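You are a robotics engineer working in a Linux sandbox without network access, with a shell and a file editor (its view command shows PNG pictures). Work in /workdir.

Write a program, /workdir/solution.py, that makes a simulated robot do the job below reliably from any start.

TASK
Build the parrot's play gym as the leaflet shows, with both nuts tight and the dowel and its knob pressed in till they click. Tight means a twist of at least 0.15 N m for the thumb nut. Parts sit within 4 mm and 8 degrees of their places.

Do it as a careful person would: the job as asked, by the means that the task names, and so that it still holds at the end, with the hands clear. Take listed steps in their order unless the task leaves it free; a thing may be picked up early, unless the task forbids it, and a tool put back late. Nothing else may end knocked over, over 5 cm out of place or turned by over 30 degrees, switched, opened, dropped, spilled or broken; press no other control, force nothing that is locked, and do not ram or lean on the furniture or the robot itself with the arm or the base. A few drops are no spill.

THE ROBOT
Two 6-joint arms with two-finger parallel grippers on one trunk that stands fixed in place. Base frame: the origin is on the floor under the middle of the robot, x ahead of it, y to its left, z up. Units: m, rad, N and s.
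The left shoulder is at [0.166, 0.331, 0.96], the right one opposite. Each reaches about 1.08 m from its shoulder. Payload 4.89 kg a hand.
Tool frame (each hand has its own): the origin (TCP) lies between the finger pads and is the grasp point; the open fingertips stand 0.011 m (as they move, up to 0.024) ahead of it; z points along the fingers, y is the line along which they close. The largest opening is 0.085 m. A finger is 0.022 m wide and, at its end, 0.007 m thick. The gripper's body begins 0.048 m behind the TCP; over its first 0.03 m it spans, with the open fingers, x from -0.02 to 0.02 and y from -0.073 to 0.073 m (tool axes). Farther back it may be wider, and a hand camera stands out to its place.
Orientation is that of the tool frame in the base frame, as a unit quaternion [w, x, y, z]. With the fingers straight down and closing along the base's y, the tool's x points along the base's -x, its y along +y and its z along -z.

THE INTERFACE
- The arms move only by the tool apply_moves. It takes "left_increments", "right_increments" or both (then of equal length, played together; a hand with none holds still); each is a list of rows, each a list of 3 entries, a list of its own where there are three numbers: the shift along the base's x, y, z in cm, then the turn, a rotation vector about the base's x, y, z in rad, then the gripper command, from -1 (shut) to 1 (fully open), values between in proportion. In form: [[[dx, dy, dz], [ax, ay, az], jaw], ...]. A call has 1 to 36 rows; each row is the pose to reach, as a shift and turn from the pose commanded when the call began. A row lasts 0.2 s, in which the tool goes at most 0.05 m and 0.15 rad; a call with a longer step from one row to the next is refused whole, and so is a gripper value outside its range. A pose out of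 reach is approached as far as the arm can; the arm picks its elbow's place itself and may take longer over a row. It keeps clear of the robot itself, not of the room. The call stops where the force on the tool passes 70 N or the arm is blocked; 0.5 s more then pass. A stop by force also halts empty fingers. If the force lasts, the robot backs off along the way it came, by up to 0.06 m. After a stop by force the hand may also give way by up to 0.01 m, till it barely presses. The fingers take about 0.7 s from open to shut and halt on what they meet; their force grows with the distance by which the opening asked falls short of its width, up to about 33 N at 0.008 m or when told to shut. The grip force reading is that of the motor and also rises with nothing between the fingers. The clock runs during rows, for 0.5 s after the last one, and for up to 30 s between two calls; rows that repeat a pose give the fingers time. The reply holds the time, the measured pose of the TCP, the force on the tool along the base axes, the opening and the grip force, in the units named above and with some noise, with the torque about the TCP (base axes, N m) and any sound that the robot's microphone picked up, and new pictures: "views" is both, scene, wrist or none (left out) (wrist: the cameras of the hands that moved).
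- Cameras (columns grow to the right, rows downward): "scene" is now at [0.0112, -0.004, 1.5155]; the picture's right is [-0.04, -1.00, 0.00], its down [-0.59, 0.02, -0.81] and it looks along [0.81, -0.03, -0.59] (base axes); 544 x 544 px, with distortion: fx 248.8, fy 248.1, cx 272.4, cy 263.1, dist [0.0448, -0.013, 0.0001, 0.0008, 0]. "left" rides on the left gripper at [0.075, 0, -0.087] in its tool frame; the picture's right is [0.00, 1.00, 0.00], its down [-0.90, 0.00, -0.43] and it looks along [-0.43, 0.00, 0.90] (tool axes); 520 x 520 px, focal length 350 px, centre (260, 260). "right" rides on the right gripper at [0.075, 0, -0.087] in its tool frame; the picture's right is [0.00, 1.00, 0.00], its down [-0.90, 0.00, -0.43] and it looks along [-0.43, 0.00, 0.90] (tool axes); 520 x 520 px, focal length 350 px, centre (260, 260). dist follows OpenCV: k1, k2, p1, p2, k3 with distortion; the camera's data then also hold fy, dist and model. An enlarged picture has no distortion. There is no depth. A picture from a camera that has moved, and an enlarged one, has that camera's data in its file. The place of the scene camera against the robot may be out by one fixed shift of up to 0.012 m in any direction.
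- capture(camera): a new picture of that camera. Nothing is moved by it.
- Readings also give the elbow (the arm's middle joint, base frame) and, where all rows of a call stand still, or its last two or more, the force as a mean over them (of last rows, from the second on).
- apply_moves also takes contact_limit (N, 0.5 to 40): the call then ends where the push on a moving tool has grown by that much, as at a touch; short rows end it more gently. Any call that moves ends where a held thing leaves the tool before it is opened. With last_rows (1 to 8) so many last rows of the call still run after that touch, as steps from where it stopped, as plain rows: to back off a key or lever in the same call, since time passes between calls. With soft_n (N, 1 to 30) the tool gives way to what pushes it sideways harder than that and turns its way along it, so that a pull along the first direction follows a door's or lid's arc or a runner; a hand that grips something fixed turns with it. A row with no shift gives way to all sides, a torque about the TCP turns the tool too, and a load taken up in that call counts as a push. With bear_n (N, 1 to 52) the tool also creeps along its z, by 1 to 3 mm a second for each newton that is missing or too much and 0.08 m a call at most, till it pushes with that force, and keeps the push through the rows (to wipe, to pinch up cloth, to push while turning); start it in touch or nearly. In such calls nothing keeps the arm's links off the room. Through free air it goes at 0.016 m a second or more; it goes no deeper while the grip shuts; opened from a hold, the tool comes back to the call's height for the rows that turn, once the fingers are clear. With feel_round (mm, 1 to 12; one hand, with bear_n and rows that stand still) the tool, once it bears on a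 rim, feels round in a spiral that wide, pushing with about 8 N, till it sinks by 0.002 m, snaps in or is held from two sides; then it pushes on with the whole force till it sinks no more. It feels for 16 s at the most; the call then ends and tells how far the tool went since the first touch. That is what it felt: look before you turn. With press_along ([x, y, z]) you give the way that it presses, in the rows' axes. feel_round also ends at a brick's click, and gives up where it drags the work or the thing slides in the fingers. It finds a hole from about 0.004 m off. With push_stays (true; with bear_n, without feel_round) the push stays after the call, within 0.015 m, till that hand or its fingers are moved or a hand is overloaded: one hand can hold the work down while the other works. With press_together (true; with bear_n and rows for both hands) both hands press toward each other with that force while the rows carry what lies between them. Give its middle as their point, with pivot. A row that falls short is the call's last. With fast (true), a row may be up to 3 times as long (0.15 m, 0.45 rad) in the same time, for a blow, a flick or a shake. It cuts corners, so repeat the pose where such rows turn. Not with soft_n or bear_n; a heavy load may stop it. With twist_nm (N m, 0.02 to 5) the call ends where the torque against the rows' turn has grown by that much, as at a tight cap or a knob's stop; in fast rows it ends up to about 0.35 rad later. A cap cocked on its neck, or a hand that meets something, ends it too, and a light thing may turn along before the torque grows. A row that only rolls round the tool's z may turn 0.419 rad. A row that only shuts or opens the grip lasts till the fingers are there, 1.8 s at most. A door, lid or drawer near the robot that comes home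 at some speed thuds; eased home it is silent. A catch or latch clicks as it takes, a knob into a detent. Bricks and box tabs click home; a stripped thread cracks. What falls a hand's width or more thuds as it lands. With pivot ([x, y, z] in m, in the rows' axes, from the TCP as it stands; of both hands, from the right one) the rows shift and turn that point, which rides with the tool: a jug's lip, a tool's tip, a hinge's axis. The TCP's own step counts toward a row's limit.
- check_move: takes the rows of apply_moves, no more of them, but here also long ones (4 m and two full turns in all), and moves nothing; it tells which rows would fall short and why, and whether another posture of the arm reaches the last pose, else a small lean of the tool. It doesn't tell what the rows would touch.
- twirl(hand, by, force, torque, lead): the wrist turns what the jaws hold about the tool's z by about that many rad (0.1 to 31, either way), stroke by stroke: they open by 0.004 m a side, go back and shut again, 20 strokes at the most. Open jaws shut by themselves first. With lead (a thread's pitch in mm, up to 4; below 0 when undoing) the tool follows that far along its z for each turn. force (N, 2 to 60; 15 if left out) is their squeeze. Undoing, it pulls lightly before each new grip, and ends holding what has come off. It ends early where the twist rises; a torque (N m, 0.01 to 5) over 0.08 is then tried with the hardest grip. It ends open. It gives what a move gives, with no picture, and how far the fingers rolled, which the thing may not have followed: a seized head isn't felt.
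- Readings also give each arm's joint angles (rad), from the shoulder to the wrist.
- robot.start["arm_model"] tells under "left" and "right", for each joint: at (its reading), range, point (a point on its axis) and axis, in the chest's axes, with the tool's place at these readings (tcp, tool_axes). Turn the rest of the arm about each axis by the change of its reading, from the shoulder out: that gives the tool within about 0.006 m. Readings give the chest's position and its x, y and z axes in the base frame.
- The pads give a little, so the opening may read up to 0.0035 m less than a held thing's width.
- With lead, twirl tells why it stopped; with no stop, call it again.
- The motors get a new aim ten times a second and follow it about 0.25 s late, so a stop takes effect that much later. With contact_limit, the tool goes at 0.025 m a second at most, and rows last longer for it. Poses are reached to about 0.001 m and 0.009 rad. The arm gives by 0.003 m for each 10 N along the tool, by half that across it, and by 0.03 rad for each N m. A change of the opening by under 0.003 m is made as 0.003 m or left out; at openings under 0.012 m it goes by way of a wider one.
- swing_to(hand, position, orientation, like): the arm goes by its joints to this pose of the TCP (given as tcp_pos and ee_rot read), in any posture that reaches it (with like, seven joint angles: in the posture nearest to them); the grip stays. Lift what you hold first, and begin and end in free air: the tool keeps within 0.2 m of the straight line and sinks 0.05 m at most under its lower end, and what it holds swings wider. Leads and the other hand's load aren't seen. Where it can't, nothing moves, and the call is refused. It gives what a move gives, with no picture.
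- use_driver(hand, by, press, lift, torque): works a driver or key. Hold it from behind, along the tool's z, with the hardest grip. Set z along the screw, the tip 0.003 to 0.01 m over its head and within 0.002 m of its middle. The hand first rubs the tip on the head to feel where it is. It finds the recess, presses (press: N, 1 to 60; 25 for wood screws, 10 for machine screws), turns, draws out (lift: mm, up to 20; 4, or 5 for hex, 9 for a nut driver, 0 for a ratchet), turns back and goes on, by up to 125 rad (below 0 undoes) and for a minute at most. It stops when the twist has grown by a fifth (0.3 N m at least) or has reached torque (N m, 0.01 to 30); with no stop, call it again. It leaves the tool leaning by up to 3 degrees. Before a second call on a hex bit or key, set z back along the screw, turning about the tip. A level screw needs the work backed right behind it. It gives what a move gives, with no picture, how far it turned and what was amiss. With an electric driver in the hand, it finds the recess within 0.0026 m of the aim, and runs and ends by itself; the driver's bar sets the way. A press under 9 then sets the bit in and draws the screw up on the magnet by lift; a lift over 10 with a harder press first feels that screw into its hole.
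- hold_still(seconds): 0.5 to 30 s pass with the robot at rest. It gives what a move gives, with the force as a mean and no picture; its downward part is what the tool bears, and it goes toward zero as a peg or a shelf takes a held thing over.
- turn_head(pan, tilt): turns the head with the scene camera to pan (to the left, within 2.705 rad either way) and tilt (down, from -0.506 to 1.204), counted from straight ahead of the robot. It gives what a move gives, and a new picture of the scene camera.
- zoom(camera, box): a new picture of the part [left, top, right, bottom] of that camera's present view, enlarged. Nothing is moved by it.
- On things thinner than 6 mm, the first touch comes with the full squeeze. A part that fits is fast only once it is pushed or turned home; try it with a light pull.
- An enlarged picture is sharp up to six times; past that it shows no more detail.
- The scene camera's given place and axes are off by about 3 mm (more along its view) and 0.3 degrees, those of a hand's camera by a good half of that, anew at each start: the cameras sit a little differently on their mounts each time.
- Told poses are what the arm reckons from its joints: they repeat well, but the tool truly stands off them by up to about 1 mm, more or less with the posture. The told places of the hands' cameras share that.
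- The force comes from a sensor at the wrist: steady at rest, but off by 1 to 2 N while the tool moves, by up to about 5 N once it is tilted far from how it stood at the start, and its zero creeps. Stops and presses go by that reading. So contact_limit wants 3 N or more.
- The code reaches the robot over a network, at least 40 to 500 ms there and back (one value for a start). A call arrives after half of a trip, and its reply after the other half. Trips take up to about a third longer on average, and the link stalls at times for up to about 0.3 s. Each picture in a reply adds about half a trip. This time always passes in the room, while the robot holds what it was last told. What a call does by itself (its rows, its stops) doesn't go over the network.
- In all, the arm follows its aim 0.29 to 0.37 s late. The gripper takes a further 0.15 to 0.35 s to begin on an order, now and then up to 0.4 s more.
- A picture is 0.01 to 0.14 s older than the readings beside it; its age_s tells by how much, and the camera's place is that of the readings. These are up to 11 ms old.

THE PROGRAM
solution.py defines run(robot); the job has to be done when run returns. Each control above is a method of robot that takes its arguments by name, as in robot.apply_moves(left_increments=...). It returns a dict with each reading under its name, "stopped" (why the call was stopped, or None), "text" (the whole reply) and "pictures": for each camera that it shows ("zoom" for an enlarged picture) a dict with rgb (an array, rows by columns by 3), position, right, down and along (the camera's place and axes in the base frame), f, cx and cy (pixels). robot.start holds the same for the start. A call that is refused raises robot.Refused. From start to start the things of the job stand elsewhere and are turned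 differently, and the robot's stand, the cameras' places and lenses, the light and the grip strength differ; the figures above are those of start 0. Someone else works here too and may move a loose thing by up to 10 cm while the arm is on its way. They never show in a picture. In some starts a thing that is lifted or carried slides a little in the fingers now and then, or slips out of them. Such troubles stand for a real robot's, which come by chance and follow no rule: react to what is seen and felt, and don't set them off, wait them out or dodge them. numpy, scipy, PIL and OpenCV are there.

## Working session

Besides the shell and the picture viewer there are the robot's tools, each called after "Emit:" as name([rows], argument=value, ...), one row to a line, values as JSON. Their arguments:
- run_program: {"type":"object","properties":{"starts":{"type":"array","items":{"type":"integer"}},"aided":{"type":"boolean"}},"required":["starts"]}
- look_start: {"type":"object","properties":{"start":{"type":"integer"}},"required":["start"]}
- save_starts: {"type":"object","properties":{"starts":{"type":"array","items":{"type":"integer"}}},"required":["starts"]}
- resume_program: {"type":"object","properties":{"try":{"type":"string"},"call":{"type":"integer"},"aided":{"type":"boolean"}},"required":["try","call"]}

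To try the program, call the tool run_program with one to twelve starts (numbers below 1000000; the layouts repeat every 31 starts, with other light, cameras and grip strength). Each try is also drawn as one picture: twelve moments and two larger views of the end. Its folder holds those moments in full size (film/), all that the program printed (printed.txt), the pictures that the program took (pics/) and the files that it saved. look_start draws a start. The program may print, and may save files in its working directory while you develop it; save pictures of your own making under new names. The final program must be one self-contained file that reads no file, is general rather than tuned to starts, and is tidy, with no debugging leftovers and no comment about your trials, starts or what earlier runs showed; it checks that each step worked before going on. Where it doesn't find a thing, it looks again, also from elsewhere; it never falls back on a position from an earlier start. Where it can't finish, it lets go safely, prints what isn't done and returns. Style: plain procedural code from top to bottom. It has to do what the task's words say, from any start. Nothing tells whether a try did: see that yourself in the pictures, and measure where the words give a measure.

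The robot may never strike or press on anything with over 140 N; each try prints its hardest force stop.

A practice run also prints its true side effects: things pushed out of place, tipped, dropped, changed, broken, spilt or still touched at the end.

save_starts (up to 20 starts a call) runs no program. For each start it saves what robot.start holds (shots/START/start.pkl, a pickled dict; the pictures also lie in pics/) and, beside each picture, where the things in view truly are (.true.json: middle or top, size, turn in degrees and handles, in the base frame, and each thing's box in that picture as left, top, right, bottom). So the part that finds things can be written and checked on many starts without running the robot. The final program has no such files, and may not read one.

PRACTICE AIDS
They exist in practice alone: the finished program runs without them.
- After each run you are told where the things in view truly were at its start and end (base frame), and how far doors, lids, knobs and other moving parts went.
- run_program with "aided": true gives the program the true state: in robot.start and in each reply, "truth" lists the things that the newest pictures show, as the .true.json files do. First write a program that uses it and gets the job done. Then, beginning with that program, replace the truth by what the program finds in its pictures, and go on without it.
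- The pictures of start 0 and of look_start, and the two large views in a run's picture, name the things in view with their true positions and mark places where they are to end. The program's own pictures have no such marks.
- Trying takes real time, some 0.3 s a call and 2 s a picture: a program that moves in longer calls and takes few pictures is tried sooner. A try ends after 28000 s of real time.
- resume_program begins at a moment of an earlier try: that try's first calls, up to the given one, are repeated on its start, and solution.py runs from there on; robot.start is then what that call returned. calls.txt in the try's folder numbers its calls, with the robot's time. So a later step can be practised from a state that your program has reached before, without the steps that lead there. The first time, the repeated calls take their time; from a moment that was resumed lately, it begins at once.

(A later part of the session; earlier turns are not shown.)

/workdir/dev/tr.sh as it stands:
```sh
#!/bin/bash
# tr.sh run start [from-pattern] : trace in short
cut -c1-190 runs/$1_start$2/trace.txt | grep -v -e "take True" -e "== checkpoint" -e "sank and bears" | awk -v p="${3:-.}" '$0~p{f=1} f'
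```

```bash
cd /workdir; cat runs/024_start3/printed.txt | head -40; wc -l runs/024_start3/trace.txt; dev/tr.sh 024 3 | cut -c1-150 | grep -v -e "size_up" | head -150
```

```text
the perch has slipped out of the fingers
the left nut has slipped out of the fingers
the left nut is not fast
the left ladder side has slipped out of the fingers
the red rung has slipped out of the fingers
the yellow rung has slipped out of the fingers
the green rung has slipped out of the fingers
the green rung is nowhere to be seen
the green rung is nowhere to be seen
the green rung is nowhere to be seen
the green rung is nowhere to be seen
the green rung is nowhere to be seen
the green rung is nowhere to be seen
the green rung is nowhere to be seen
gave up green rung
the yellow wheel has slipped out of the fingers
the yellow wheel is nowhere to be seen
the yellow wheel is nowhere to be seen
the yellow wheel is nowhere to be seen
the yellow wheel is nowhere to be seen
the yellow wheel is nowhere to be seen
the yellow wheel is nowhere to be seen
the yellow wheel is nowhere to be seen
gave up yellow wheel
The play gym is built.
358 runs/024_start3/trace.txt
[25 65s] cameras True ERR(-0.0 0.3 0.7 t0)
[33 65s]  stock
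[33 65s] plan right post left c2.0 t30 a0 undr s0.592 -> t30 a-4 undr s0.784  grip [ -4.   0. 144.] (0s)
[35 100s]  sight right post True d(0.0 -0.4 0.0 | 0.0 0.0 0.9) ERR(0.1 -0.4 0.2 t0)
[41 115s]  in hand 0.82 0.75 d(-0.6 0.3 -0.0 | -0.1 0.0 -0.0) ERR(-1.5 -0.6 3.0 t0)
[41 115s]  base True d(-2.4 -0.6 0.0 | 0.0 0.0 0.1) ERR(-2.5 -0.3 0.7 t0)
[43 118s]  in hand 0.76 0.71 d(-0.0 -0.0 -0.0 | -0.1 0.0 -0.0) ERR(-1.3 -0.0 2.7 t0)
[44 123s]  lower short 2.2 dF [-0.1 -0.2  1. ] stopped
[45 125s]  bear 10 {} d(-0.4 0.3 0.0 | -0.1 -0.2 -0.0) F[-0.2  1.1 10.4] T[-0.14  0.08 -0.04] o22.0 short 2.2
[46 142s]   text: the left tool went since the first touch: [-0.0002, 0.0008, -0.0013]
[46 142s]  bear 12 {'feel_round': 4} d(-0.1 0.9 -1.1 | -0.3 -0.2 -0.2) F[ 1.1 -1.1  8.5] T[-0.28 -0.12 -0.04] o22.0 short 1.1
[51 148s]  base True d(-0.3 -0.1 0.0 | 0.0 0.0 -0.2) ERR(-1.7 -0.4 0.7 t0)
[51 148s]  inspect right post True 0.97 (rival 0.88) d(0.5 0.1 0.1 | -0.1 -0.1 -0.1) ERR(-1.5 -0.5 0.2 t0)
[55 154s]  stock
[55 154s] plan left post left c1.3 t20 a0 undr s0.705 -> t20 a-4 undr s0.739  grip [ -2.   0. 145.] (0s)
[57 160s]  sight left post True d(0.1 -0.5 0.0 | 0.0 0.0 0.5) ERR(0.3 -0.6 0.2 t0)
[63 174s]  in hand 0.88 0.82 d(0.1 -0.5 0.0 | -0.1 -0.0 0.0) ERR(-0.4 -0.6 -0.5 t0)
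[63 174s]  base True d(1.6 -0.1 0.0 | 0.0 0.0 -0.1) ERR(-0.0 -0.5 0.7 t0)
[65 177s]  in hand 0.92 0.85 d(0.0 0.0 0.0 | 0.0 -0.0 0.0) ERR(-0.7 -0.1 -0.6 t1)
[66 182s]  lower short -0.9 dF [ 1.6 -0.4  1.3] stopped
[69 186s]  inspect left post True 0.95 (rival 0.82) d(0.6 -0.1 -0.0 | -0.1 -0.2 0.3) ERR(-0.6 -0.3 1.2 t0)
[73 191s]  stock
[73 191s] plan perch left c4.8 t31 a-76 undr s0.535 -> t31 a-82 undr s0.795  grip [-3. 64. 30.] (0s)
[75 198s]  sight perch True d(-0.5 1.0 0.0 | 0.0 0.0 0.0) ERR(0.2 0.5 0.2 t0)
[80 209s] DROP perch row 6 of 9 (931 118 978 y-4 l0)
[81 211s] MISHAP in play the perch has slipped out of the fingers
[87 226s]  confirm scene ['(906 124 774 y173 l0)', '(902 123 777 y173 l90)'] -> (907 123 774 y173 l0) 0.89 flat ['0.89', '0.59']
[87 226s]  locate perch True (907 123 774 y173 l0) None ERR(-0.8 -0.6 0.2 t0)
[87 226s]  stock
[87 226s] plan perch left c5.1 t0 a0 undr s0.791 -> t0 a0 undr s0.700 STAGE(813.7 131.8 765.2 y86.3 l0.0) grip [ 0.  0. 30.] (3s)
[89 238s]  sight perch True d(0.4 -0.0 0.0 | 0.0 0.0 -0.0) ERR(-0.4 -0.6 0.2 t0)
[95 252s]  in hand 0.90 0.85 d(-0.0 -0.1 0.0 | -0.0 0.0 0.2) ERR(0.7 -0.1 -0.2 t0)
[97 255s]  in hand 0.93 0.86 d(0.0 -0.0 0.0 | 0.0 0.0 0.0) ERR(0.6 -0.6 -0.0 t1)
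[98 258s]  lower short 0.1 dF [-0.1  0.5  0.5] stopped
[100 261s] plan perch left c2.4 t16 a48 undr s0.619 -> t16 a-42 undr s0.779  grip [-2. 61. 16.] (0s)
[102 263s]  sight perch True d(-0.9 -0.1 0.0 | 0.0 0.0 -0.0) ERR(-0.2 -0.3 0.2 t0)
[108 277s]  in hand 0.78 0.63 d(-0.4 -1.5 -0.1 | -0.0 -0.0 0.0) ERR(-1.2 -1.1 2.6 t3)
[110 280s]  in hand 0.75 0.66 d(0.0 -0.1 -0.0 | -0.0 -0.0 0.0) ERR(-1.1 -0.9 2.4 t3)
[111 285s]  lower short 0.9 dF [0.3 0.1 1.4] stopped
[115 290s]  inspect perch True 0.92 (rival 0.72) d(0.3 0.4 0.6 | -0.4 0.3 0.3) ERR(-0.6 -0.1 0.2 t0)
[119 295s]  stock
[125 312s]  drag False F[2.9 0.9 0. ] T[-0.05  0.06  0.41] o53.6
[128 316s]  base True d(5.4 0.2 0.0 | 0.0 0.0 1.3) ERR(-0.1 -0.2 0.7 t0)
[128 316s]  drawn near d(-43.6 -9.6 0.0 | 0.0 0.0 1.3) ERR(-0.1 -0.2 0.7 t0) 0.927
[128 316s] plan left nut left c3.1 t10 a-3 undr s0.786 -> t10 a13 undr s0.757  grip [-2. -0. 30.] (2s)
[130 321s]  sight left nut True d(-1.9 0.3 0.0 | 0.0 0.0 0.0) true?
[135 333s]   text: heard: thud
[135 333s] DROP left nut row 10 of 15 (912 242 978 y-3 l0)
[136 335s] MISHAP in play the left nut has slipped out of the fingers
[142 348s]  confirm scene ['(909 106 774 y-2 l0)', '(915 107 774 y-3 l180)', '(908 108 779 y-132 l90)'] -> (913 107 774 y-3 l180) 0.87 flat ['0.84', '
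[142 348s]  locate left nut True (913 107 774 y-3 l180) None true?
[142 348s]  stock
[142 348s] plan left nut right c13.3 t50 a-3 undr s0.768 -> t40 a-150 over s0.761 STAGE(707.4 -195.7 754.2 y-150.0 l90.0) grip [-14.   0. -10.] (11s)
[145 373s]  sight left nut True d(2.8 -0.2 0.0 | 0.0 0.0 0.0) true?
[151 386s]  in hand 0.81 0.72 d(-0.2 -0.5 0.0 | 0.0 -0.0 -0.0) true?
[153 389s]  in hand 0.64 0.56 d(-0.0 -0.2 -0.0 | -0.0 0.0 -0.0) true?
[154 392s]  lower short -1.8 dF [ 0.5 -0.3  0.8] stopped
[156 395s] plan left nut left c6.3 t30 a30 over s0.754 -> t60 a13 undr s0.608  grip [-15.  -4.  26.] (16s)
[159 422s]  sight left nut True d(1.9 -3.5 0.0 | -0.0 -0.0 -0.1) true?
[165 437s]  in hand 0.21 0.83 d(0.0 0.0 -0.8 | -0.0 -0.0 0.0) true?
[167 440s]  in hand 0.85 0.79 d(0.2 0.1 -0.0 | -0.0 -0.0 0.0) true?
[168 443s]  lower short 5.9 dF [-0.3  0.3  0.7] stopped
[171 448s]   twist drop 0.03
[176 461s]   twist drop -0.02
[181 475s]   twist drop 0.02
[186 488s]   twist drop -0.01
[195 518s]   twist drop 0.02
[200 531s]   twist drop 0.03
[205 544s]   twist drop 0.02
[210 557s]   twist drop 0.02
[215 570s]   twist drop 0.02
[220 581s]   twist drop -0.02
[225 592s]   twist drop -0.01
[230 605s]   twist drop -0.02
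[239 634s]   twist drop 0.02
[244 646s]   twist drop -0.01
[249 659s]   twist drop 0.03
[254 671s]   twist drop 0.04
[259 685s]   twist drop 0.05
[268 715s]   twist drop -0.05
[270 720s]  tight False after 102 calls F[-2.7  1.3  0. ] T[-0.07 -0.24 -0.38] o28.1 short 0.5
[273 724s]  inspect left nut True 0.75 (rival 0.32) d(-0.4 0.2 0.6 | 0.3 -0.2 -0.0) true?
[273 724s] MISHAP in advance the left nut is not fast
[277 729s]  stock
[279 737s]  sight left nut True d(0.5 0.5 0.0 | 0.0 0.0 0.0) true?
[294 782s]   twist drop 0.25
[294 782s]  tight True after 11 calls F[ 0.4  0.  -0.4] T[-0.01  0.05 -0.02] o34.7 short 4.5
[297 785s]  inspect left nut True 0.84 (rival 0.35) d(0.4 0.9 -0.1 | -0.2 0.0 -0.0) true?
[301 790s]  stock
[301 790s] plan right nut right c3.8 t20 a-2 undr s0.653 -> t20 a72 undr s0.791  grip [-1. -5. 30.] (0s)
[303 796s]  sight right nut True d(-0.7 0.3 0.0 | 0.0 0.0 0.0) true?
[309 808s]  in hand 0.84 0.67 d(0.7 -1.1 -0.0 | -0.0 -0.0 0.0) true?
[309 808s]  base True d(1.0 0.1 0.0 | 0.0 0.0 -0.0) ERR(0.8 -0.8 0.7 t0)
[311 811s]  in hand 0.87 0.81 d(-0.0 0.0 -0.0 | -0.0 0.0 -0.0) true?
[312 814s]  lower short 6.2 dF [-0.2  0.8  1.5] stopped
[400 1058s]   twist drop 0.33
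[400 1058s]  tight True after 87 calls F[-0.9 -0.7  0.2] T[ 0.11 -0.13 -0.01] o36.4 short 0.0
[403 1061s]  inspect right nut True 0.93 (rival 0.33) d(0.2 0.1 0.7 | -0.0 0.1 0.0) true?
[407 1067s]  stock
[407 1067s] plan left ladder side left c1.0 t10 a0 undr s0.703 -> t10 a-2 undr s0.648  grip [ 7.  0. 82.] (3s)
[409 1075s]  sight left ladder side True d(-0.3 0.3 0.0 | 0.0 0.0 0.1) ERR(0.1 -0.4 0.2 t0)
[414 1086s] DROP left ladder side row 2 of 17 (900 421 1034 y0 l0)
[415 1087s] MISHAP in play the left ladder side has slipped out of the fingers
[421 1101s]  confirm scene ['(900 422 814 y-0 l0)'] -> (899 422 814 y-1 l0) 1.01 flat ['1.01']
[421 1101s]  locate left ladder side True (899 422 814 y-1 l0) rack ERR(-0.9 0.3 0.2 t0)
[421 1101s]  stock
[421 1101s] plan left ladder side left c1.0 t10 a-1 undr s0.702 -> t10 a-2 undr s0.648  grip [ 7.  0. 82.] (0s)
[423 1109s]  sight left ladder side True d(0.2 -0.3 0.0 | 0.0 0.0 0.1) ERR(-0.7 0.0 0.2 t0)
[429 1122s]  in hand 0.89 0.76 d(0.3 -1.0 0.0 | 0.0 0.0 0.0) ERR(0.3 -0.0 -0.5 t0)
[431 1125s]  in hand 0.90 0.78 d(-0.3 0.1 0.0 | 0.0 -0.0 -0.0) ERR(-0.6 0.2 0.4 t0)
[432 1130s]  lower short -1.2 dF [-0.1  0.   2.2] stopped
[436 1135s]  inspect left ladder side True 0.97 (rival 0.79) d(-0.2 0.2 -1.1 | -0.1 0.3 -0.1) ERR(-0.2 -0.4 1.2 t0)
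[440 1140s]  stock
[440 1140s] plan right ladder side left c1.1 t20 a0 undr s0.634 -> t20 a-3 undr s0.597  grip [-22.   0.  59.] (1s)
[442 1145s]  sight right ladder side True d(-1.0 0.4 0.0 | 0.0 0.0 0.2) ERR(-0.4 -0.3 0.2 t0)
[448 1159s]  in hand 0.91 0.71 d(0.8 0.2 0.0 | -0.0 -0.0 0.0) ERR(-0.0 -0.2 0.1 t0)
[450 1162s]  in hand 0.86 0.86 d(0.3 0.0 -0.0 | -0.0 -0.0 0.0) ERR(0.0 -0.2 0.0 t0)
[451 1167s]  lower short -0.9 dF [-0.4  0.4  0.7] stopped
[454 1170s]  inspect right ladder side True 0.95 (rival 0.79) d(0.1 -0.0 -1.2 | -0.3 -0.3 0.1) ERR(0.2 -0.2 1.2 t0)
[458 1175s]  stock
[458 1175s] plan red rung left c1.8 t0 a0 undr s0.624 -> t0 a0 undr s0.641  grip [ 0.  0. 17.] (1s)
[460 1181s]  sight red rung True d(-0.1 -0.6 0.0 | 0.0 0.0 0.2) ERR(-0.1 0.1 0.7 t0)
[465 1193s]   text: heard: thud
[465 1193s] DROP red rung row 8 of 30 (785 344 910 y120 l1)
[466 1195s] MISHAP in play the red rung has slipped out of the fingers
[472 1204s]  confirm scene ['(772 386 750 y41 l0)'] -> (772 385 750 y42 l0) 1.04 flat ['1.04']
[472 1204s]  locate red rung True (772 385 750 y42 l0) None ERR(-0.4 0.2 0.7 t180)
[472 1204s]  stock
[472 1204s] plan red rung left c1.1 t0 a0 undr s0.602 -> t0 a0 undr s0.641  grip [ 0.  0. 17.] (0s)
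[474 1209s]  sight red rung True d(1.4 -2.0 0.0 | 0.0 0.0 0.0) ERR(1.0 -1.8 0.7 t180)
[480 1221s]  in hand 0.69 0.62 d(0.2 2.5 0.0 | -0.0 -0.0 0.0) ERR(-0.8 -0.4 -0.4 t171)
[482 1224s]  in hand 0.77 0.67 d(0.0 -0.0 0.0 | -0.0 -0.0 0.0) ERR(-0.8 -0.7 -0.3 t171)
[483 1230s]  lower short -2.0 dF [0.5 0.  1.1] stopped
[486 1233s]  inspect red rung True 0.79 (rival 0.54) d(-0.5 0.0 -0.6 | -0.1 -0.2 0.1) ERR(0.3 -0.5 1.2 t171)
[490 1239s]  stock
[490 1239s] plan yellow rung left c1.2 t0 a0 undr s0.504 -> t0 a0 undr s0.675  grip [ 0.  0. 17.] (0s)
[492 1244s]  sight yellow rung True d(-0.6 -0.1 0.0 | 0.0 0.0 -0.0) ERR(-0.0 -0.8 0.7 t0)
[497 1254s] DROP yellow rung row 0 of 8 (710 224 841 y6 l0)
[498 1256s] MISHAP in play the yellow rung has slipped out of the fingers
[504 1265s]  confirm scene ['(651 249 750 y17 l0)'] -> (651 249 750 y17 l0) 1.05 flat ['1.05']
[504 1265s]  locate yellow rung True (651 249 750 y17 l0) None ERR(1.0 -0.4 0.7 t90)
[504 1265s]  stock
[504 1265s] plan yellow rung left c1.2 t0 a0 undr s0.503 -> t0 a0 undr s0.675  grip [ 0.  0. 17.] (0s)
[506 1270s]  sight yellow rung True d(-1.1 0.2 0.0 | 0.0 0.0 -0.1) ERR(-0.0 -0.2 0.7 t90)
[512 1281s]  in hand 0.82 0.82 d(-0.5 0.1 0.6 | -0.0 -0.0 0.0) ERR(-0.6 -0.0 0.9 t90)
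[514 1284s]  in hand 0.94 0.88 d(0.0 -0.0 0.0 | -0.0 -0.0 0.0) ERR(-0.3 0.1 0.1 t90)
[515 1290s]  lower short -0.5 dF [ 0.  -0.1  1. ] stopped
[518 1293s]  inspect yellow rung True 0.90 (rival 0.75) d(0.4 -0.5 -0.1 | -0.0 0.2 0.3) ERR(-1.1 0.8 1.2 t90)
[522 1299s]  stock
[522 1299s] plan green rung left c1.2 t0 a0 undr s0.542 -> t0 a0 undr s0.711  grip [ 0.  0. 17.] (0s)
```

```bash
cd /workdir; dev/tr.sh 024 3 "plan green rung" | cut -c1-150 | grep -v -e "in hand" -e " stock" -e " sight " -e "nowhere" -e "locate .* False" | head -70; echo; ls -l --time-style=full-iso runs/018_start*/solution.py runs/018_start*/film.png runs/024_start*/solution.py runs/024_start*/film.png | awk '{print $7,$9}'
```

```text
[522 1299s] plan green rung left c1.2 t0 a0 undr s0.542 -> t0 a0 undr s0.711  grip [ 0.  0. 17.] (0s)
[529 1316s]   text: heard: thud
[529 1316s] DROP green rung row 6 of 29 (739 418 910 y136 l0)
[530 1318s]   text: heard: thud, thud
[530 1318s] MISHAP in play the green rung has slipped out of the fingers
[789 2038s] GAVE UP green rung
[793 2042s] plan dowel left c2.4 t30 a0 undr s0.616 -> t30 a-2 undr s0.596  grip [-10.   0.  39.] (2s)
[800 2062s]   text: heard: thud
[800 2062s] DROP dowel row 13 of 16 (797 73 860 y-2 l0)
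[803 2065s]  base True d(-0.9 -0.5 0.0 | 0.0 0.0 -0.0) ERR(-1.0 -0.4 0.7 t0)
[806 2072s]  lower short 7.6 dF [ 0.2 -0.5 -3.4] stopped
[807 2074s]   text: heard: snap
[807 2074s]  bear 18 {} d(1.2 -0.6 -7.8 | -0.0 -0.8 -0.0) F[-0.4  1.  11.7] T[ 0.05 -0.05  0.03] o10.1 short -0.0
[815 2086s]  base True d(-0.7 0.1 0.0 | 0.0 0.0 0.2) ERR(-1.6 -0.4 0.7 t0)
[815 2086s]  mate dowel d(-0.0 -0.2 0.0 | 0.2 -0.0 -0.0) lean 0.25
[815 2086s]  base True d(1.1 1.3 0.0 | 0.0 0.0 -0.1) ERR(-0.5 0.8 0.7 t0)
[815 2086s]  mate dowel d(0.4 0.0 0.0 | -0.0 1.5 -0.0) lean 1.49
[815 2086s]  base True d(-1.1 -1.3 0.0 | 0.0 0.0 0.1) ERR(-1.6 -0.4 0.7 t0)
[815 2086s]  mate dowel d(0.0 0.2 -0.0 | 0.2 -0.0 0.0) lean 1.54
[815 2086s]  base True d(1.1 1.3 0.0 | 0.0 0.0 -0.1) ERR(-0.5 0.8 0.7 t0)
[815 2086s]  mate dowel d(0.1 0.0 -0.0 | 0.0 -0.1 0.0) lean 1.45
[815 2086s]  top off dowel [ 3.4 -0.9 -0. ]
[826 2109s]  base True d(-0.4 -1.1 0.0 | 0.0 0.0 0.1) ERR(-1.0 -0.3 0.7 t0)
[826 2109s]  mate dowel d(0.0 0.2 0.0 | -0.4 0.0 -0.0) lean 0.45
[826 2109s]  base True d(0.4 1.0 0.0 | 0.0 0.0 -0.1) ERR(-0.6 0.7 0.7 t0)
[826 2109s]  mate dowel d(0.2 0.0 -0.0 | 0.0 -0.3 -0.0) lean 0.53
[826 2109s]  base True d(-0.4 -1.0 0.0 | 0.0 0.0 0.1) ERR(-1.0 -0.3 0.7 t0)
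[826 2109s]  mate dowel d(-0.0 -0.1 0.0 | -0.1 0.0 0.0) lean 0.60
[826 2109s]  base True d(0.4 1.0 0.0 | 0.0 0.0 -0.1) ERR(-0.6 0.7 0.7 t0)
[826 2109s]  mate dowel d(-0.1 -0.0 -0.0 | -0.0 0.1 0.0) lean 0.58
[826 2109s]  top off dowel [-0.4  1.3 -0. ]
[830 2115s] plan blue block right c2.7 t30 a-23 undr s0.450 -> t30 a87 undr s0.711  grip [-0. -3. 29.] (1s)
[838 2133s]  base True d(1.7 0.9 0.0 | 0.0 0.0 -0.1) ERR(1.1 1.6 0.7 t0)
[838 2133s]  mate dowel d(-0.3 0.0 0.0 | -0.0 -0.2 0.0) lean 0.66
[840 2136s]  mate dowel d(-0.0 0.0 0.0 | -0.0 -0.1 -0.0) lean 0.75
[841 2140s]  threaded True calls 1 F[-1.7  0.2  3.7] T[-0.25 -0.2  -0.08] o32.0 short 101.9 of 112.5
[842 2148s]  lower short 0.0 dF [0.7 0.2 0. ] stopped
[845 2152s]  base True d(-0.4 -2.2 -0.0 | 0.0 0.0 0.0) ERR(0.4 -0.0 0.7 t0)
[845 2152s]  inspect blue block True 0.89 (rival 0.34) d(-0.1 0.5 0.6 | -0.3 -0.1 0.1) ERR(0.5 -1.0 0.7 t2)
[849 2158s] plan orange wheel right c3.6 t30 a5 undr s0.531 -> t30 a87 undr s0.712  grip [-0. -4. 29.] (7s)
[857 2183s]  base True d(0.4 1.7 0.0 | 0.0 0.0 0.0) ERR(0.8 1.7 0.7 t0)
[857 2183s]  mate dowel d(-0.2 0.0 0.0 | -0.0 -0.1 0.0) lean 0.83
[859 2186s]  mate dowel d(-0.0 0.0 0.0 | -0.0 -0.0 -0.0) lean 0.83
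[860 2191s]  threaded True calls 1 F[-1.9 -0.1  3.1] T[-0.14 -0.23 -0.08] o35.3 short 82.8 of 94.5
[861 2198s]  lower short -0.0 dF [-0.2  0.9  1.1] stopped
[864 2202s]  base True d(-0.2 -1.7 0.0 | 0.0 0.0 -0.0) ERR(0.6 0.1 0.7 t0)
[864 2202s]  inspect orange wheel True 0.94 (rival 0.42) d(0.6 0.3 0.9 | -0.2 0.0 -0.0) ERR(0.3 -1.6 0.7 t2)
[868 2208s] plan purple hexagon right c3.3 t20 a-27 undr s0.676 -> t20 a87 undr s0.733  grip [-0. -7. 34.] (3s)
[876 2230s]  mate dowel d(0.3 -0.0 0.0 | 0.0 0.3 0.0) lean 0.63
[878 2233s]  mate dowel d(-0.0 0.0 0.0 | 0.0 0.0 0.0) lean 0.61
[880 2239s]  bear 8 {} d(-0.1 0.1 -0.1 | 0.1 -0.1 -0.1) F[-1.4  0.6  7.9] T[-0.11 -0.19 -0.02] o34.7 short 77.5
[884 2246s]  bear 8 {} d(0.0 -0.1 0.0 | 0.0 0.0 0.0) F[-2.   0.6  8.3] T[-0.15 -0.15 -0.01] o34.7 short 77.7
[887 2252s]  threaded True calls 9 F[-1.1  0.4  3.1] T[-0.16 -0.16  0.  ] o34.7 short 67.5 of 78.5
[888 2259s]  lower short -0.3 dF [ 0.1 -0.2  0.8] stopped
[891 2263s]  inspect purple hexagon True 0.90 (rival 0.42) d(-0.2 -0.2 -0.6 | -0.1 -0.2 0.3) ERR(0.3 0.1 0.7 t0)
[895 2269s] plan yellow wheel left c2.0 t0 a0 undr s0.716 -> t0 a0 undr s0.716  grip [ 0.  0. 28.] (10s)
[902 2297s]   text: heard: thud
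[902 2297s] DROP yellow wheel row 4 of 11 (761 19 894 y-6 l0)
[903 2299s] MISHAP in play the yellow wheel has slipped out of the fingers
[1183 3082s] GAVE UP yellow wheel
[1187 3086s] plan back cup right c2.2 t30 a19 undr s0.774 -> t30 a27 undr s0.657  grip [-4. -3. 44.] (0s)
[1198 3113s]  lower short -0.2 dF [-0.6 -0.6  1.1] stopped
[1201 3116s]  base True d(-0.4 -0.2 0.0 | 0.0 0.0 0.2) ERR(0.3 0.1 0.7 t0)
[1201 3116s]  inspect back cup True 0.88 (rival 0.33) d(0.2 -0.5 -0.0 | -0.1 -0.1 -0.0) ERR(24.4 149.9 16.2 t0)
[1205 3122s] plan front cup right c1.7 t0 a0 undr s0.692 -> t0 a0 undr s0.717  grip [ 0.  0. 39.] (0s)
[1213 3139s]  base True d(0.5 -0.5 0.0 | 0.0 0.0 -0.2) ERR(0.7 -0.4 0.7 t0)
[1216 3147s]  lower short 0.3 dF [-0.4  0.4  0.6] stopped
[1219 3150s]  inspect front cup True 0.89 (rival 0.42) d(-0.1 -0.2 -0.3 | 0.0 -0.3 0.0) ERR(0.2 -0.2 0.2 t0)

00:00:00.000000000 runs/018_start1/film.png
13:53:41.118145138 runs/018_start1/solution.py
00:00:00.000000000 runs/018_start2/film.png
13:53:34.191032651 runs/018_start2/solution.py
00:00:00.000000000 runs/018_start3/film.png
13:53:41.919191691 runs/018_start3/solution.py
00:00:00.000000000 runs/018_start4/film.png
13:53:33.536806450 runs/018_start4/solution.py
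00:00:00.000000000 runs/018_start6/film.png
13:54:07.672157376 runs/018_start6/solution.py
00:00:00.000000000 runs/018_start8/film.png
13:54:08.710846084 runs/018_start8/solution.py
00:00:00.000000000 runs/024_start10/film.png
20:30:49.063669342 runs/024_start10/solution.py
00:00:00.000000000 runs/024_start13/film.png
20:30:49.396153152 runs/024_start13/solution.py
00:00:00.000000000 runs/024_start3/film.png
20:30:49.919774211 runs/024_start3/solution.py
```

```bash
cd /workdir; cat runs/024_start10/printed.txt; dev/tr.sh 024 10 "^.26[0-9] " | cut -c1-150 | grep -v -e "in hand" -e " stock" -e " sight " -e "nowhere" -e "locate .* False" -e "twist drop -*0.0" -e "inspect .* True" -e "lower short" | head -90
```

```text
the left post has slipped out of the fingers
there is no grip for the left post
there is no grip for the left post
there is no grip for the left post
there is no grip for the left post
there is no grip for the left post
the left nut is not where it was
the left nut has slipped out of the fingers
the left nut is not fast
the right nut has slipped out of the fingers
the right nut does not go in
the green rung has slipped out of the fingers
the blue rung has slipped out of the fingers
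the front cup has slipped out of the fingers
The play gym is built.
[307 835s]   twist drop 0.10
[322 874s]   twist drop 0.10
[339 916s]  tight False after 120 calls F[0.5 2.3 2.1] T[-0.34  0.18 -0.07] o27.2 short 1.1
[342 920s] MISHAP in advance the left nut is not fast
[371 1006s]   twist drop 0.27
[371 1006s]  tight True after 19 calls F[-0.7 -0.3  0. ] T[ 0.04 -0.06  0.04] o35.2 short 3.8
[378 1014s] plan right nut right c4.2 t20 a3 undr s0.679 -> t20 a28 undr s0.776  grip [-4. -3. 30.] (1s)
[385 1033s] DROP right nut row 2 of 11 (934 -229 922 y-16 l0)
[386 1035s] MISHAP in play the right nut has slipped out of the fingers
[392 1048s]  confirm scene ['(957 -168 749 y-4 l0)', '(963 -168 749 y-7 l180)', '(954 -169 755 y135 l90)'] -> (962 -169 749 y-7 l180) 0.93 flat ['0.80
[392 1048s]  locate right nut True (962 -169 749 y-7 l180) None true?
[392 1048s] plan right nut right c12.1 t60 a83 over s0.770 -> t30 a-30 undr s0.454 STAGE(667.6 -220.7 754.6 y-30.0 l90.0) grip [-17.  -0.  -7.] (4s)
[405 1080s] plan right nut right c6.0 t40 a150 over s0.685 -> t50 a58 undr s0.707  grip [ -7. -12.  30.] (2s)
[413 1102s]  base True d(0.8 -2.2 0.0 | 0.0 0.0 -0.0) ERR(1.2 -3.1 1.1 t0)
[417 1111s]  bear 10 {} d(-0.1 -0.2 -0.1 | 0.3 -0.0 0.1) F[ 0.9 -0.1 10. ] T[0.02 0.06 0.15] o26.0 short 8.3
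[418 1128s]   text: the right tool went since the first touch: [0.0002, 0.0011, 0.0001]
[418 1128s]  bear 12 {'feel_round': 4} d(0.1 1.0 0.4 | -0.3 0.2 -0.2) F[ 0.1 -1.1  9.5] T[-0.01  0.04  0.1 ] o26.0 short 8.6
[420 1131s] MISHAP in insert the right nut does not go in
[424 1136s] plan SHIFT right nut right c2.0 t50 a30 undr s0.592 -> t50 a30 undr s0.592 STAGE(725.0 125.0 740.6 y0.0 l0.0) grip [-16.  -9.  30.] (0s)
[431 1153s] plan right nut right c4.1 t20 a30 undr s0.668 -> t20 a28 undr s0.776  grip [-4. -3. 30.] (0s)
[439 1169s]  base True d(-0.5 0.8 0.0 | 0.0 0.0 0.1) ERR(1.1 -2.2 1.1 t0)
[561 1478s]   twist drop 0.20
[566 1488s]   twist drop 0.29
[566 1488s]  tight True after 124 calls F[ 0.1 -0.5  1.3] T[0.01 0.07 0.05] o35.2 short 0.0
[573 1498s] plan left ladder side left c1.0 t10 a-7 undr s0.751 -> t10 a-2 undr s0.708  grip [ 7.  0. 82.] (3s)
[591 1539s] plan right ladder side left c1.1 t20 a-7 undr s0.677 -> t20 a-2 undr s0.662  grip [-22.   0.  59.] (1s)
[609 1579s] plan red rung left c1.2 t0 a0 undr s0.539 -> t0 a0 undr s0.703  grip [ 0.  0. 17.] (0s)
[617 1596s]  base True d(-0.8 0.7 0.0 | 0.0 0.0 0.2) ERR(0.6 -0.1 1.1 t0)
[627 1615s] plan yellow rung left c1.0 t0 a0 undr s0.548 -> t0 a0 undr s0.737  grip [ 0.  0. 17.] (0s)
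[645 1654s] plan green rung left c1.1 t0 a0 undr s0.774 -> t0 a0 undr s0.772  grip [ 0.  0. 17.] (0s)
[652 1673s]   text: heard: thud
[652 1673s] DROP green rung row 10 of 21 (889 269 940 y33 l0)
[653 1675s] MISHAP in play the green rung has slipped out of the fingers
[659 1687s]  confirm scene ['(785 270 750 y137 l0)'] -> (784 269 750 y137 l0) 0.91 flat ['0.91']
[659 1687s]  locate green rung True (784 269 750 y137 l0) None ERR(0.3 -1.7 1.1 t0)
[659 1687s] plan green rung left c1.2 t0 a0 undr s0.629 -> t0 a0 undr s0.772  grip [ 0.  0. 17.] (0s)
[677 1727s] plan blue rung left c2.4 t13 a36 undr s0.519 -> t13 a-3 undr s0.748  grip [-5.  0. 20.] (0s)
[684 1745s]   text: heard: thud
[684 1745s] DROP blue rung row 2 of 12 (795 268 897 y23 l0)
[685 1746s] MISHAP in play the blue rung has slipped out of the fingers
[691 1757s]  confirm scene ['(760 369 750 y81 l0)'] -> (760 369 750 y81 l0) 0.90 flat ['0.90']
[691 1757s]  locate blue rung True (760 369 750 y81 l0) None ERR(0.9 -0.3 1.1 t90)
[691 1757s] plan blue rung left c2.3 t13 a81 undr s0.588 -> t13 a-3 undr s0.748  grip [-5.  0. 20.] (0s)
[709 1794s] plan dowel left c2.4 t30 a-7 undr s0.657 -> t30 a-2 undr s0.667  grip [-10.   0.  39.] (2s)
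[719 1820s]  base True d(0.2 0.2 -0.0 | 0.0 0.0 -0.2) ERR(1.1 -0.6 1.1 t0)
[721 1826s]   text: heard: snap
[721 1826s]  bear 18 {} d(0.0 -0.2 -9.5 | 0.1 -0.1 -0.3) F[ 1.5  2.5 12.4] T[-0.13 -0.05 -0.11] o10.1 short -1.1
[728 1839s]  base True d(-1.0 0.0 0.0 | 0.0 0.0 0.1) ERR(0.1 -0.6 1.1 t0)
[728 1839s]  mate dowel d(-0.0 -0.3 0.0 | 0.1 -0.0 -0.0) lean 0.11
[728 1839s]  base True d(0.2 0.4 0.0 | 0.0 0.0 0.2) ERR(0.3 -0.2 1.1 t0)
[728 1839s]  mate dowel d(-0.1 0.0 0.0 | -0.0 -0.9 0.0) lean 0.88
[728 1839s]  base True d(-0.8 -0.6 0.0 | 0.0 0.0 0.1) ERR(-0.5 -0.7 1.1 t0)
[728 1839s]  mate dowel d(0.0 0.4 -0.0 | -0.0 0.0 0.0) lean 0.88
[728 1839s]  base True d(0.8 0.6 0.0 | 0.0 0.0 -0.1) ERR(0.3 -0.2 1.1 t0)
[728 1839s]  mate dowel d(-0.2 0.0 -0.0 | 0.0 0.2 0.0) lean 0.67
[728 1839s]  top off dowel [-1.7 -0.1 -0. ]
[732 1845s] plan blue block right c2.7 t30 a-35 undr s0.525 -> t30 a88 undr s0.723  grip [ 0. -3. 29.] (0s)
[740 1866s]  base True d(1.2 1.4 0.0 | 0.0 0.0 -0.1) ERR(1.5 1.2 1.1 t0)
[740 1866s]  mate dowel d(-0.1 0.0 0.0 | -0.0 -0.3 -0.0) lean 0.97
[742 1869s]  mate dowel d(0.1 -0.0 0.0 | -0.0 -0.1 -0.0) lean 1.04
[743 1874s]  threaded True calls 1 F[0.2 0.4 0.1] T[-0.05  0.03  0.04] o31.9 short 100.8 of 112.5
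[747 1886s]  base True d(-0.1 -2.0 0.0 | 0.0 0.0 -0.1) ERR(1.6 -0.4 1.1 t0)
[751 1892s] plan orange wheel right c3.5 t30 a15 undr s0.524 -> t30 a-2 undr s0.687  grip [-3.  0. 28.] (9s)
[759 1920s]  base True d(-0.8 -0.5 0.0 | 0.0 0.0 0.2) ERR(0.8 -0.9 1.1 t0)
[759 1920s]  mate dowel d(0.0 0.2 0.0 | -0.2 0.0 -0.0) lean 1.04
[761 1923s]  mate dowel d(0.0 0.0 0.0 | -0.1 0.0 -0.0) lean 1.04
[763 1930s]  bear 8 {} d(0.0 0.1 -1.0 | -0.0 -0.4 0.0) F[ 2.2 -0.2  7.1] T[0.02 0.11 0.02] o35.5 short 90.4
[764 1931s]  threaded True calls 3 F[0.2 0.4 1.2] T[-0.04  0.13 -0.02] o35.5 short 89.2 of 94.5
[772 1949s] plan purple hexagon right c3.3 t20 a4 undr s0.440 -> t20 a88 undr s0.743  grip [ 0. -6. 32.] (3s)
[780 1970s]  mate dowel d(-0.1 0.0 0.0 | -0.0 -0.0 0.0) lean 1.06
[782 1973s]  mate dowel d(0.0 -0.0 0.0 | -0.0 -0.0 0.0) lean 1.07
[783 1978s]  threaded True calls 1 F[ 0.9 -0.1 -0.1] T[0.01 0.12 0.05] o34.8 short 67.9 of 78.5
[791 1995s] plan yellow wheel right c4.5 t40 a15 undr s0.790 -> t40 a28 undr s0.637  grip [-6. -4. 28.] (2s)
[799 2019s]  base True d(0.6 -0.8 0.0 | 0.0 0.0 -0.1) ERR(1.9 -1.5 1.1 t0)
[799 2019s]  mate dowel d(-0.0 0.1 0.0 | 0.0 0.0 0.0) lean 1.06
[801 2023s]  mate dowel d(0.0 -0.0 0.0 | 0.0 0.0 -0.0) lean 1.04
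[802 2028s]  threaded True calls 1 F[1.1 0.8 1.5] T[-0.16  0.26  0.01] o37.2 short 49.2 of 60.5
[806 2038s]  base True d(0.2 0.1 0.0 | 0.0 0.0 -0.2) ERR(2.2 -1.0 1.1 t0)
[810 2044s] plan red block right c2.3 t10 a-18 undr s0.644 -> t10 a-3 undr s0.759  grip [ 3.  0. 30.] (1s)
[818 2064s]  base True d(-1.1 0.1 0.0 | 0.0 0.0 0.2) ERR(1.1 -0.9 1.1 t0)
[818 2064s]  mate dowel d(-0.0 -0.2 0.0 | 0.3 -0.0 -0.0) lean 1.05
[820 2067s]  mate dowel d(-0.0 -0.1 0.0 | 0.0 -0.0 0.0) lean 1.06
[821 2072s]  threaded True calls 1 F[0.3 0.  0.7] T[0.01 0.06 0.03] o31.9 short 33.4 of 44.5
[829 2087s] plan green knob right c1.4 t10 a1 undr s0.716 -> t10 a13 undr s0.759  grip [ 3.  1. 29.] (0s)
[837 2106s]  mate dowel d(-0.0 0.0 0.0 | -0.0 -0.0 0.0) lean 1.06
[841 2116s]  bear 8 {} d(0.4 0.4 -10.2 | 0.0 -0.1 -0.0) F[-0.3  0.1  7.5] T[-0.05  0.11  0.01] o23.6 short -0.0
[843 2118s]  threaded True calls 4 F[0.3 0.  1.5] T[0.03 0.03 0.  ] o23.6 short 0.5 of 14.0
[852 2144s]   text: heard: snap
[852 2144s]  bear 25 {} d(1.1 -0.7 -1.8 | -0.2 -0.7 -0.0) F[-0.7  2.1 25.2] T[-0.13 -0.04  0.  ] o0.0 
[853 2146s]  bear 6 {} d(-0.8 0.3 0.5 | 0.1 0.6 -0.0) F[0.5 1.2 5.9] T[-0.12 -0.04  0.01] o0.0 
```

```bash
cd /workdir; cat /tmp/g13.txt /tmp/g10.txt; ls -l --time-style=full-iso runs/018_start*/trace.txt runs/024_start*/trace.txt runs/022_start*/{trace.txt,solution.py} | awk '{print $7,$9}'; cat src/30_vision.py
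```

```text
14:05:41.533212958 runs/018_start1/trace.txt
14:35:04.050945094 runs/018_start2/trace.txt
13:58:45.737109080 runs/018_start3/trace.txt
13:59:35.053110883 runs/018_start4/trace.txt
14:27:58.413173139 runs/018_start6/trace.txt
13:58:22.425108228 runs/018_start8/trace.txt
17:57:03.955580431 runs/022_start15/solution.py
18:24:43.629692329 runs/022_start15/trace.txt
17:57:03.496636969 runs/022_start4/solution.py
18:25:40.781694417 runs/022_start4/trace.txt
17:57:04.562427325 runs/022_start9/solution.py
18:30:24.421704784 runs/022_start9/trace.txt
21:27:37.562093417 runs/024_start10/trace.txt
22:11:44.366190155 runs/024_start13/trace.txt
21:39:20.822119120 runs/024_start3/trace.txt
# ---------------------------------------------------------------- fitting shapes to pictures

def project(view, points):
    """Pixels and depths of points."""
    p = (np.asarray(points, float) - view["T"][:3, 3]) @ view["T"][:3, :3]
    depth = np.maximum(p[..., 2], 1e-3)
    return p[..., :2] / depth[..., None] * view["f"] + view["centre"], depth


def on_level(view, pixels, z):
    """Where the rays through these pixels meet the level z."""
    xy = (np.asarray(pixels, float) - view["centre"]) / view["f"]
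    rays = np.concatenate([xy, np.ones_like(xy[..., :1])], -1) @ view["T"][:3, :3].T
    return view["T"][:3, 3] + rays * ((z - view["T"][2, 3]) / np.minimum(rays[..., 2], -1e-3))[..., None]


def in_sight(view, points, others, margin=4):
    """Which points lie in the picture with none of the other solids before them."""
    pixels, _ = project(view, points)
    height, width = view["rgb"].shape[:2]
    seen = ((pixels > margin) & (pixels < [width - margin, height - margin])).all(1)
    eye = view["T"][:3, 3]
    for shape, T, grow in list(others) + view["before"]:
        middle = apply(T, shape["middle"])
        ray = points - eye
        share = np.clip(ray @ (middle - eye) / (ray * ray).sum(1), 0, 1)
        near = seen & (np.linalg.norm(eye + share[:, None] * ray - middle, axis=1) < shape["size"] + grow)
        if near.any():
            back = inverse(T)
            seen[near] = ~hidden(shape, apply(back, points[near]), apply(back, eye), grow=grow)
    return seen


def outline(shape, T, view, others=()):
    """The shape's edges as the view should show them: points, pixels, normals, and which are its rim."""
    eye = apply(inverse(T), view["T"][:3, 3])
    to_eye = unit(eye - shape["points"])
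    front_a, front_b = [(shape[face] * to_eye).sum(1) for face in ("face_a", "face_b")]
    rim = (front_a > 0) != (front_b > 0)
    keep = rim | (~shape["smooth"] & (np.minimum(front_a, front_b) > 0.12) & (shape["radius"] == 0))
    across = unit(np.cross(shape["tangent"], to_eye))
    across *= np.where((across * (shape["face_a"] + shape["face_b"])).sum(1) < 0, -1, 1)[:, None]
    keep &= np.abs((shape["tangent"] * to_eye).sum(1)) < 0.97
    points = (shape["points"] + shape["radius"][:, None] * across)[keep]
    clear = ~hidden(shape, points, eye, shape["owner"][keep], -0.1 * MM)
    points = apply(T, points)
    clear &= in_sight(view, points, others)
    points = points[clear]
    pixels, depth = project(view, points)
    run = unit(project(view, points + 1e-4 * shape["tangent"][keep][clear] @ T[:3, :3].T)[0] - pixels)
    return dict(points=points, pixels=pixels, normals=run[:, ::-1] * [1, -1], scale=view["f"] / depth,
                rim=(rim & (shape["owner"] >= 0))[keep][clear])


def contrast(change, colour):
    """A change of colour as it counts for an edge: shade counts less than hue."""
    level = np.linalg.norm(colour, axis=-1, keepdims=True) + 1e-3
    shade = (change * colour).sum(-1, keepdims=True) * colour / level ** 2
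    return (0.5 * shade + 1.6 * (change - shade)) / (level + 40)


def blurred(view, sigma):
    key = ("blur", max(0.7, round(sigma * 2) / 2))
    if key not in view:
        view[key] = cv2.GaussianBlur(view["rgb"].astype(np.float32), (0, 0), key[1])
    return view[key], key[1]


def edge_offsets(view, edges, reach):
    """For each edge sample: how far along its normal (m) the picture's edge lies, and how sure that is."""
    if not len(edges["points"]):
        return np.zeros(0), np.zeros(0)
    scale = np.median(edges["scale"])
    image, sigma = blurred(view, min(0.2 * reach * scale, 2.5))
    half = max(reach * scale, 2.0)
    steps = np.arange(-int(half * 2) - 3, int(half * 2) + 4) * 0.5
    line = edges["pixels"][:, None] + steps[None, :, None] * edges["normals"][:, None]
    side = (edges["normals"][:, ::-1] * [1, -1])[:, None] * max(1.0, 0.6 * MM * scale)
    profile = sum(cv2.remap(image, (line + k * side).astype(np.float32), None, cv2.INTER_LINEAR,
                            borderMode=cv2.BORDER_REPLICATE) for k in (-1, 0, 1)) / 3
    colour = profile.mean(1, keepdims=True)
    strength = np.linalg.norm(contrast(profile[:, 4:] - profile[:, :-4], colour), axis=2) * np.hypot(sigma, 1.3)
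    left, mid, right = strength[:, :-2], strength[:, 1:-1], strength[:, 2:]
    steps = steps[3:-3]
    worth = np.where((mid >= left) & (mid > right), mid, 0) * np.exp(-0.5 * (steps / half) ** 2)
    rows, best = np.arange(len(worth)), worth.argmax(1)
    a, b, c = left[rows, best], mid[rows, best], right[rows, best]
    offset = steps[best] + 0.25 * (a - c) / np.minimum(a - 2 * b + c, -1e-9)
    sure = np.clip((worth[rows, best] - 0.015) / 0.05, 0, 1)
    return np.where(sure > 0, offset, 0) / edges["scale"], sure


def pixel_rates(view, points, moves, about):
    """How the points' pixels run with each move (a shift and a turn about a point)."""
    start = project(view, points)[0]
    return np.stack([project(view, points + 1e-5 * (move[:3] + np.cross(move[3:], points - about)))[0] - start
                     for move in moves], -1) / 1e-5


def moved(T, moves, amounts, about):
    total = amounts @ moves
    return shifted(turned(T, total[3:], about), total[:3])


def edge_rates(view, edges, moves, about):
    """How far each edge sample runs along its normal with each move."""
    return np.einsum("ni,nik->nk", edges["normals"] / edges["scale"][:, None],
                     pixel_rates(view, edges["points"], moves, about))


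def edge_terms(view, edges, reach):
    """The offsets of the picture's edges within a reach (mm), their weights and their slack."""
    offsets, sure = edge_offsets(view, edges, reach * MM)
    return offsets, sure * np.where(edges["rim"], 1, 0.7), np.maximum(0.35 * reach * MM, 0.7 / edges["scale"])


def robust_step(rates, offsets, sure, slack, trust, amounts):
    """The step that best explains the offsets, strays counting little; and which of them it explains."""
    step = np.zeros(len(trust))
    for _ in range(6):
        weight = sure / (1 + ((offsets - rates @ step) / slack) ** 2) ** 2 / (0.8 * MM) ** 2
        step = np.linalg.solve(rates.T @ (weight[:, None] * rates) + np.diag(trust ** -2.0),
                               rates.T @ (weight * offsets) - amounts / trust ** 2)
    return step, (sure > 0.2) & (np.abs(offsets - rates @ step) < np.maximum(0.5 * MM, 1.5 * slack))


def refine(shape, T, views, moves, others=(), trust=None, reaches=(2.0, 1.2, 0.7, 0.5)):
    """Slide the shape along the moves till its edges lie on the pictures'.

    trust gives, for each move, how far (m or rad) the first pose is expected to be out.
    Returns the pose, the share of its edges that were found, and how many were looked for."""
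    about, amounts, start = apply(T, shape["middle"]), np.zeros(len(moves)), T
    trust = np.full(len(moves), 0.2) if trust is None else np.asarray(trust)
    for reach in reaches:
        outlines = [(view, outline(shape, T, view, others)) for view in views]
        if sum(len(edges["points"]) for _, edges in outlines) < 8:
            return T, 0.0, 0
        terms = [(edge_rates(view, edges, moves, about), *edge_terms(view, edges, reach)) for view, edges in outlines]
        step, hits = robust_step(*map(np.concatenate, zip(*terms)), trust, amounts)
        amounts += step
        T = moved(start, moves, amounts, about)
    return T, hits.mean(), len(hits)


def edge_maps(view, sigma):
    """How strongly each pixel looks like an edge, for eight directions."""
    key = ("edges", max(1.0, round(sigma * 2) / 2))
    if key not in view:
        image, fine = blurred(view, 0.5 * key[1])
        gx, gy = [contrast(cv2.Sobel(image, -1, k, 1 - k) / 4, image) * np.hypot(fine, 1.3) for k in (1, 0)]
        xx, xy, yy = (gx * gx).sum(2), (gx * gy).sum(2), (gy * gy).sum(2)
        angles = np.arange(8) * np.pi / 8
        power = [np.sqrt(np.abs(np.cos(a) ** 2 * xx + np.sin(2 * a) * xy + np.sin(a) ** 2 * yy)) for a in angles]
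        view[key] = np.array([cv2.GaussianBlur(np.clip((power[k] - 1.5 * power[k - 4]) / 0.09, 0, 1)
                                               .astype(np.float32), (0, 0), 0.6 * key[1]) for k in range(8)])
    return view[key]


def search(shape, guesses, view, moves, spans, step, others=(), keep=3):
    """The best poses among the guesses, each tried on a grid of moves (spans and step in m)."""
    levers = [1.0 if np.any(move[:3]) else shape["size"] for move in moves]
    axes = [np.arange(-np.ceil(s / step), np.ceil(s / step) + 1) * step / l for s, l in zip(spans, levers)]
    grid = np.stack(np.meshgrid(*axes, indexing="ij"), -1).reshape(-1, len(moves))
    results = []
    for T in guesses:
        edges = outline(shape, T, view, others)
        if len(edges["points"]) < 8:
            continue
        few = np.linspace(0, len(edges["points"]) - 1, min(len(edges["points"]), 160)).astype(int)
        about = apply(T, shape["middle"])
        maps = edge_maps(view, step * view["f"] / project(view, about)[1])
        rates = pixel_rates(view, edges["points"][few], moves, about).astype(np.float32)
        spots = (edges["pixels"][few, :, None] + 0.5 + rates @ grid.T.astype(np.float32)).astype(int)
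        way = np.round(np.arctan2(*edges["normals"][few].T[::-1]) * 8 / np.pi).astype(int) % 8
        score = maps[way[:, None], spots[:, 1].clip(0, maps.shape[1] - 1),
                     spots[:, 0].clip(0, maps.shape[2] - 1)].sum(0) / (len(few) + 10)
        for _ in range(1 + (keep - 1) // len(guesses)):
            best = grid[score.argmax()]
            results.append((score.max(), moved(T, moves, best, about)))
            score[np.linalg.norm((grid - best) * levers, axis=1) < 2.5 * step] = 0
    return [T for _, T in sorted(results, key=lambda r: -r[0])[:keep]]
```

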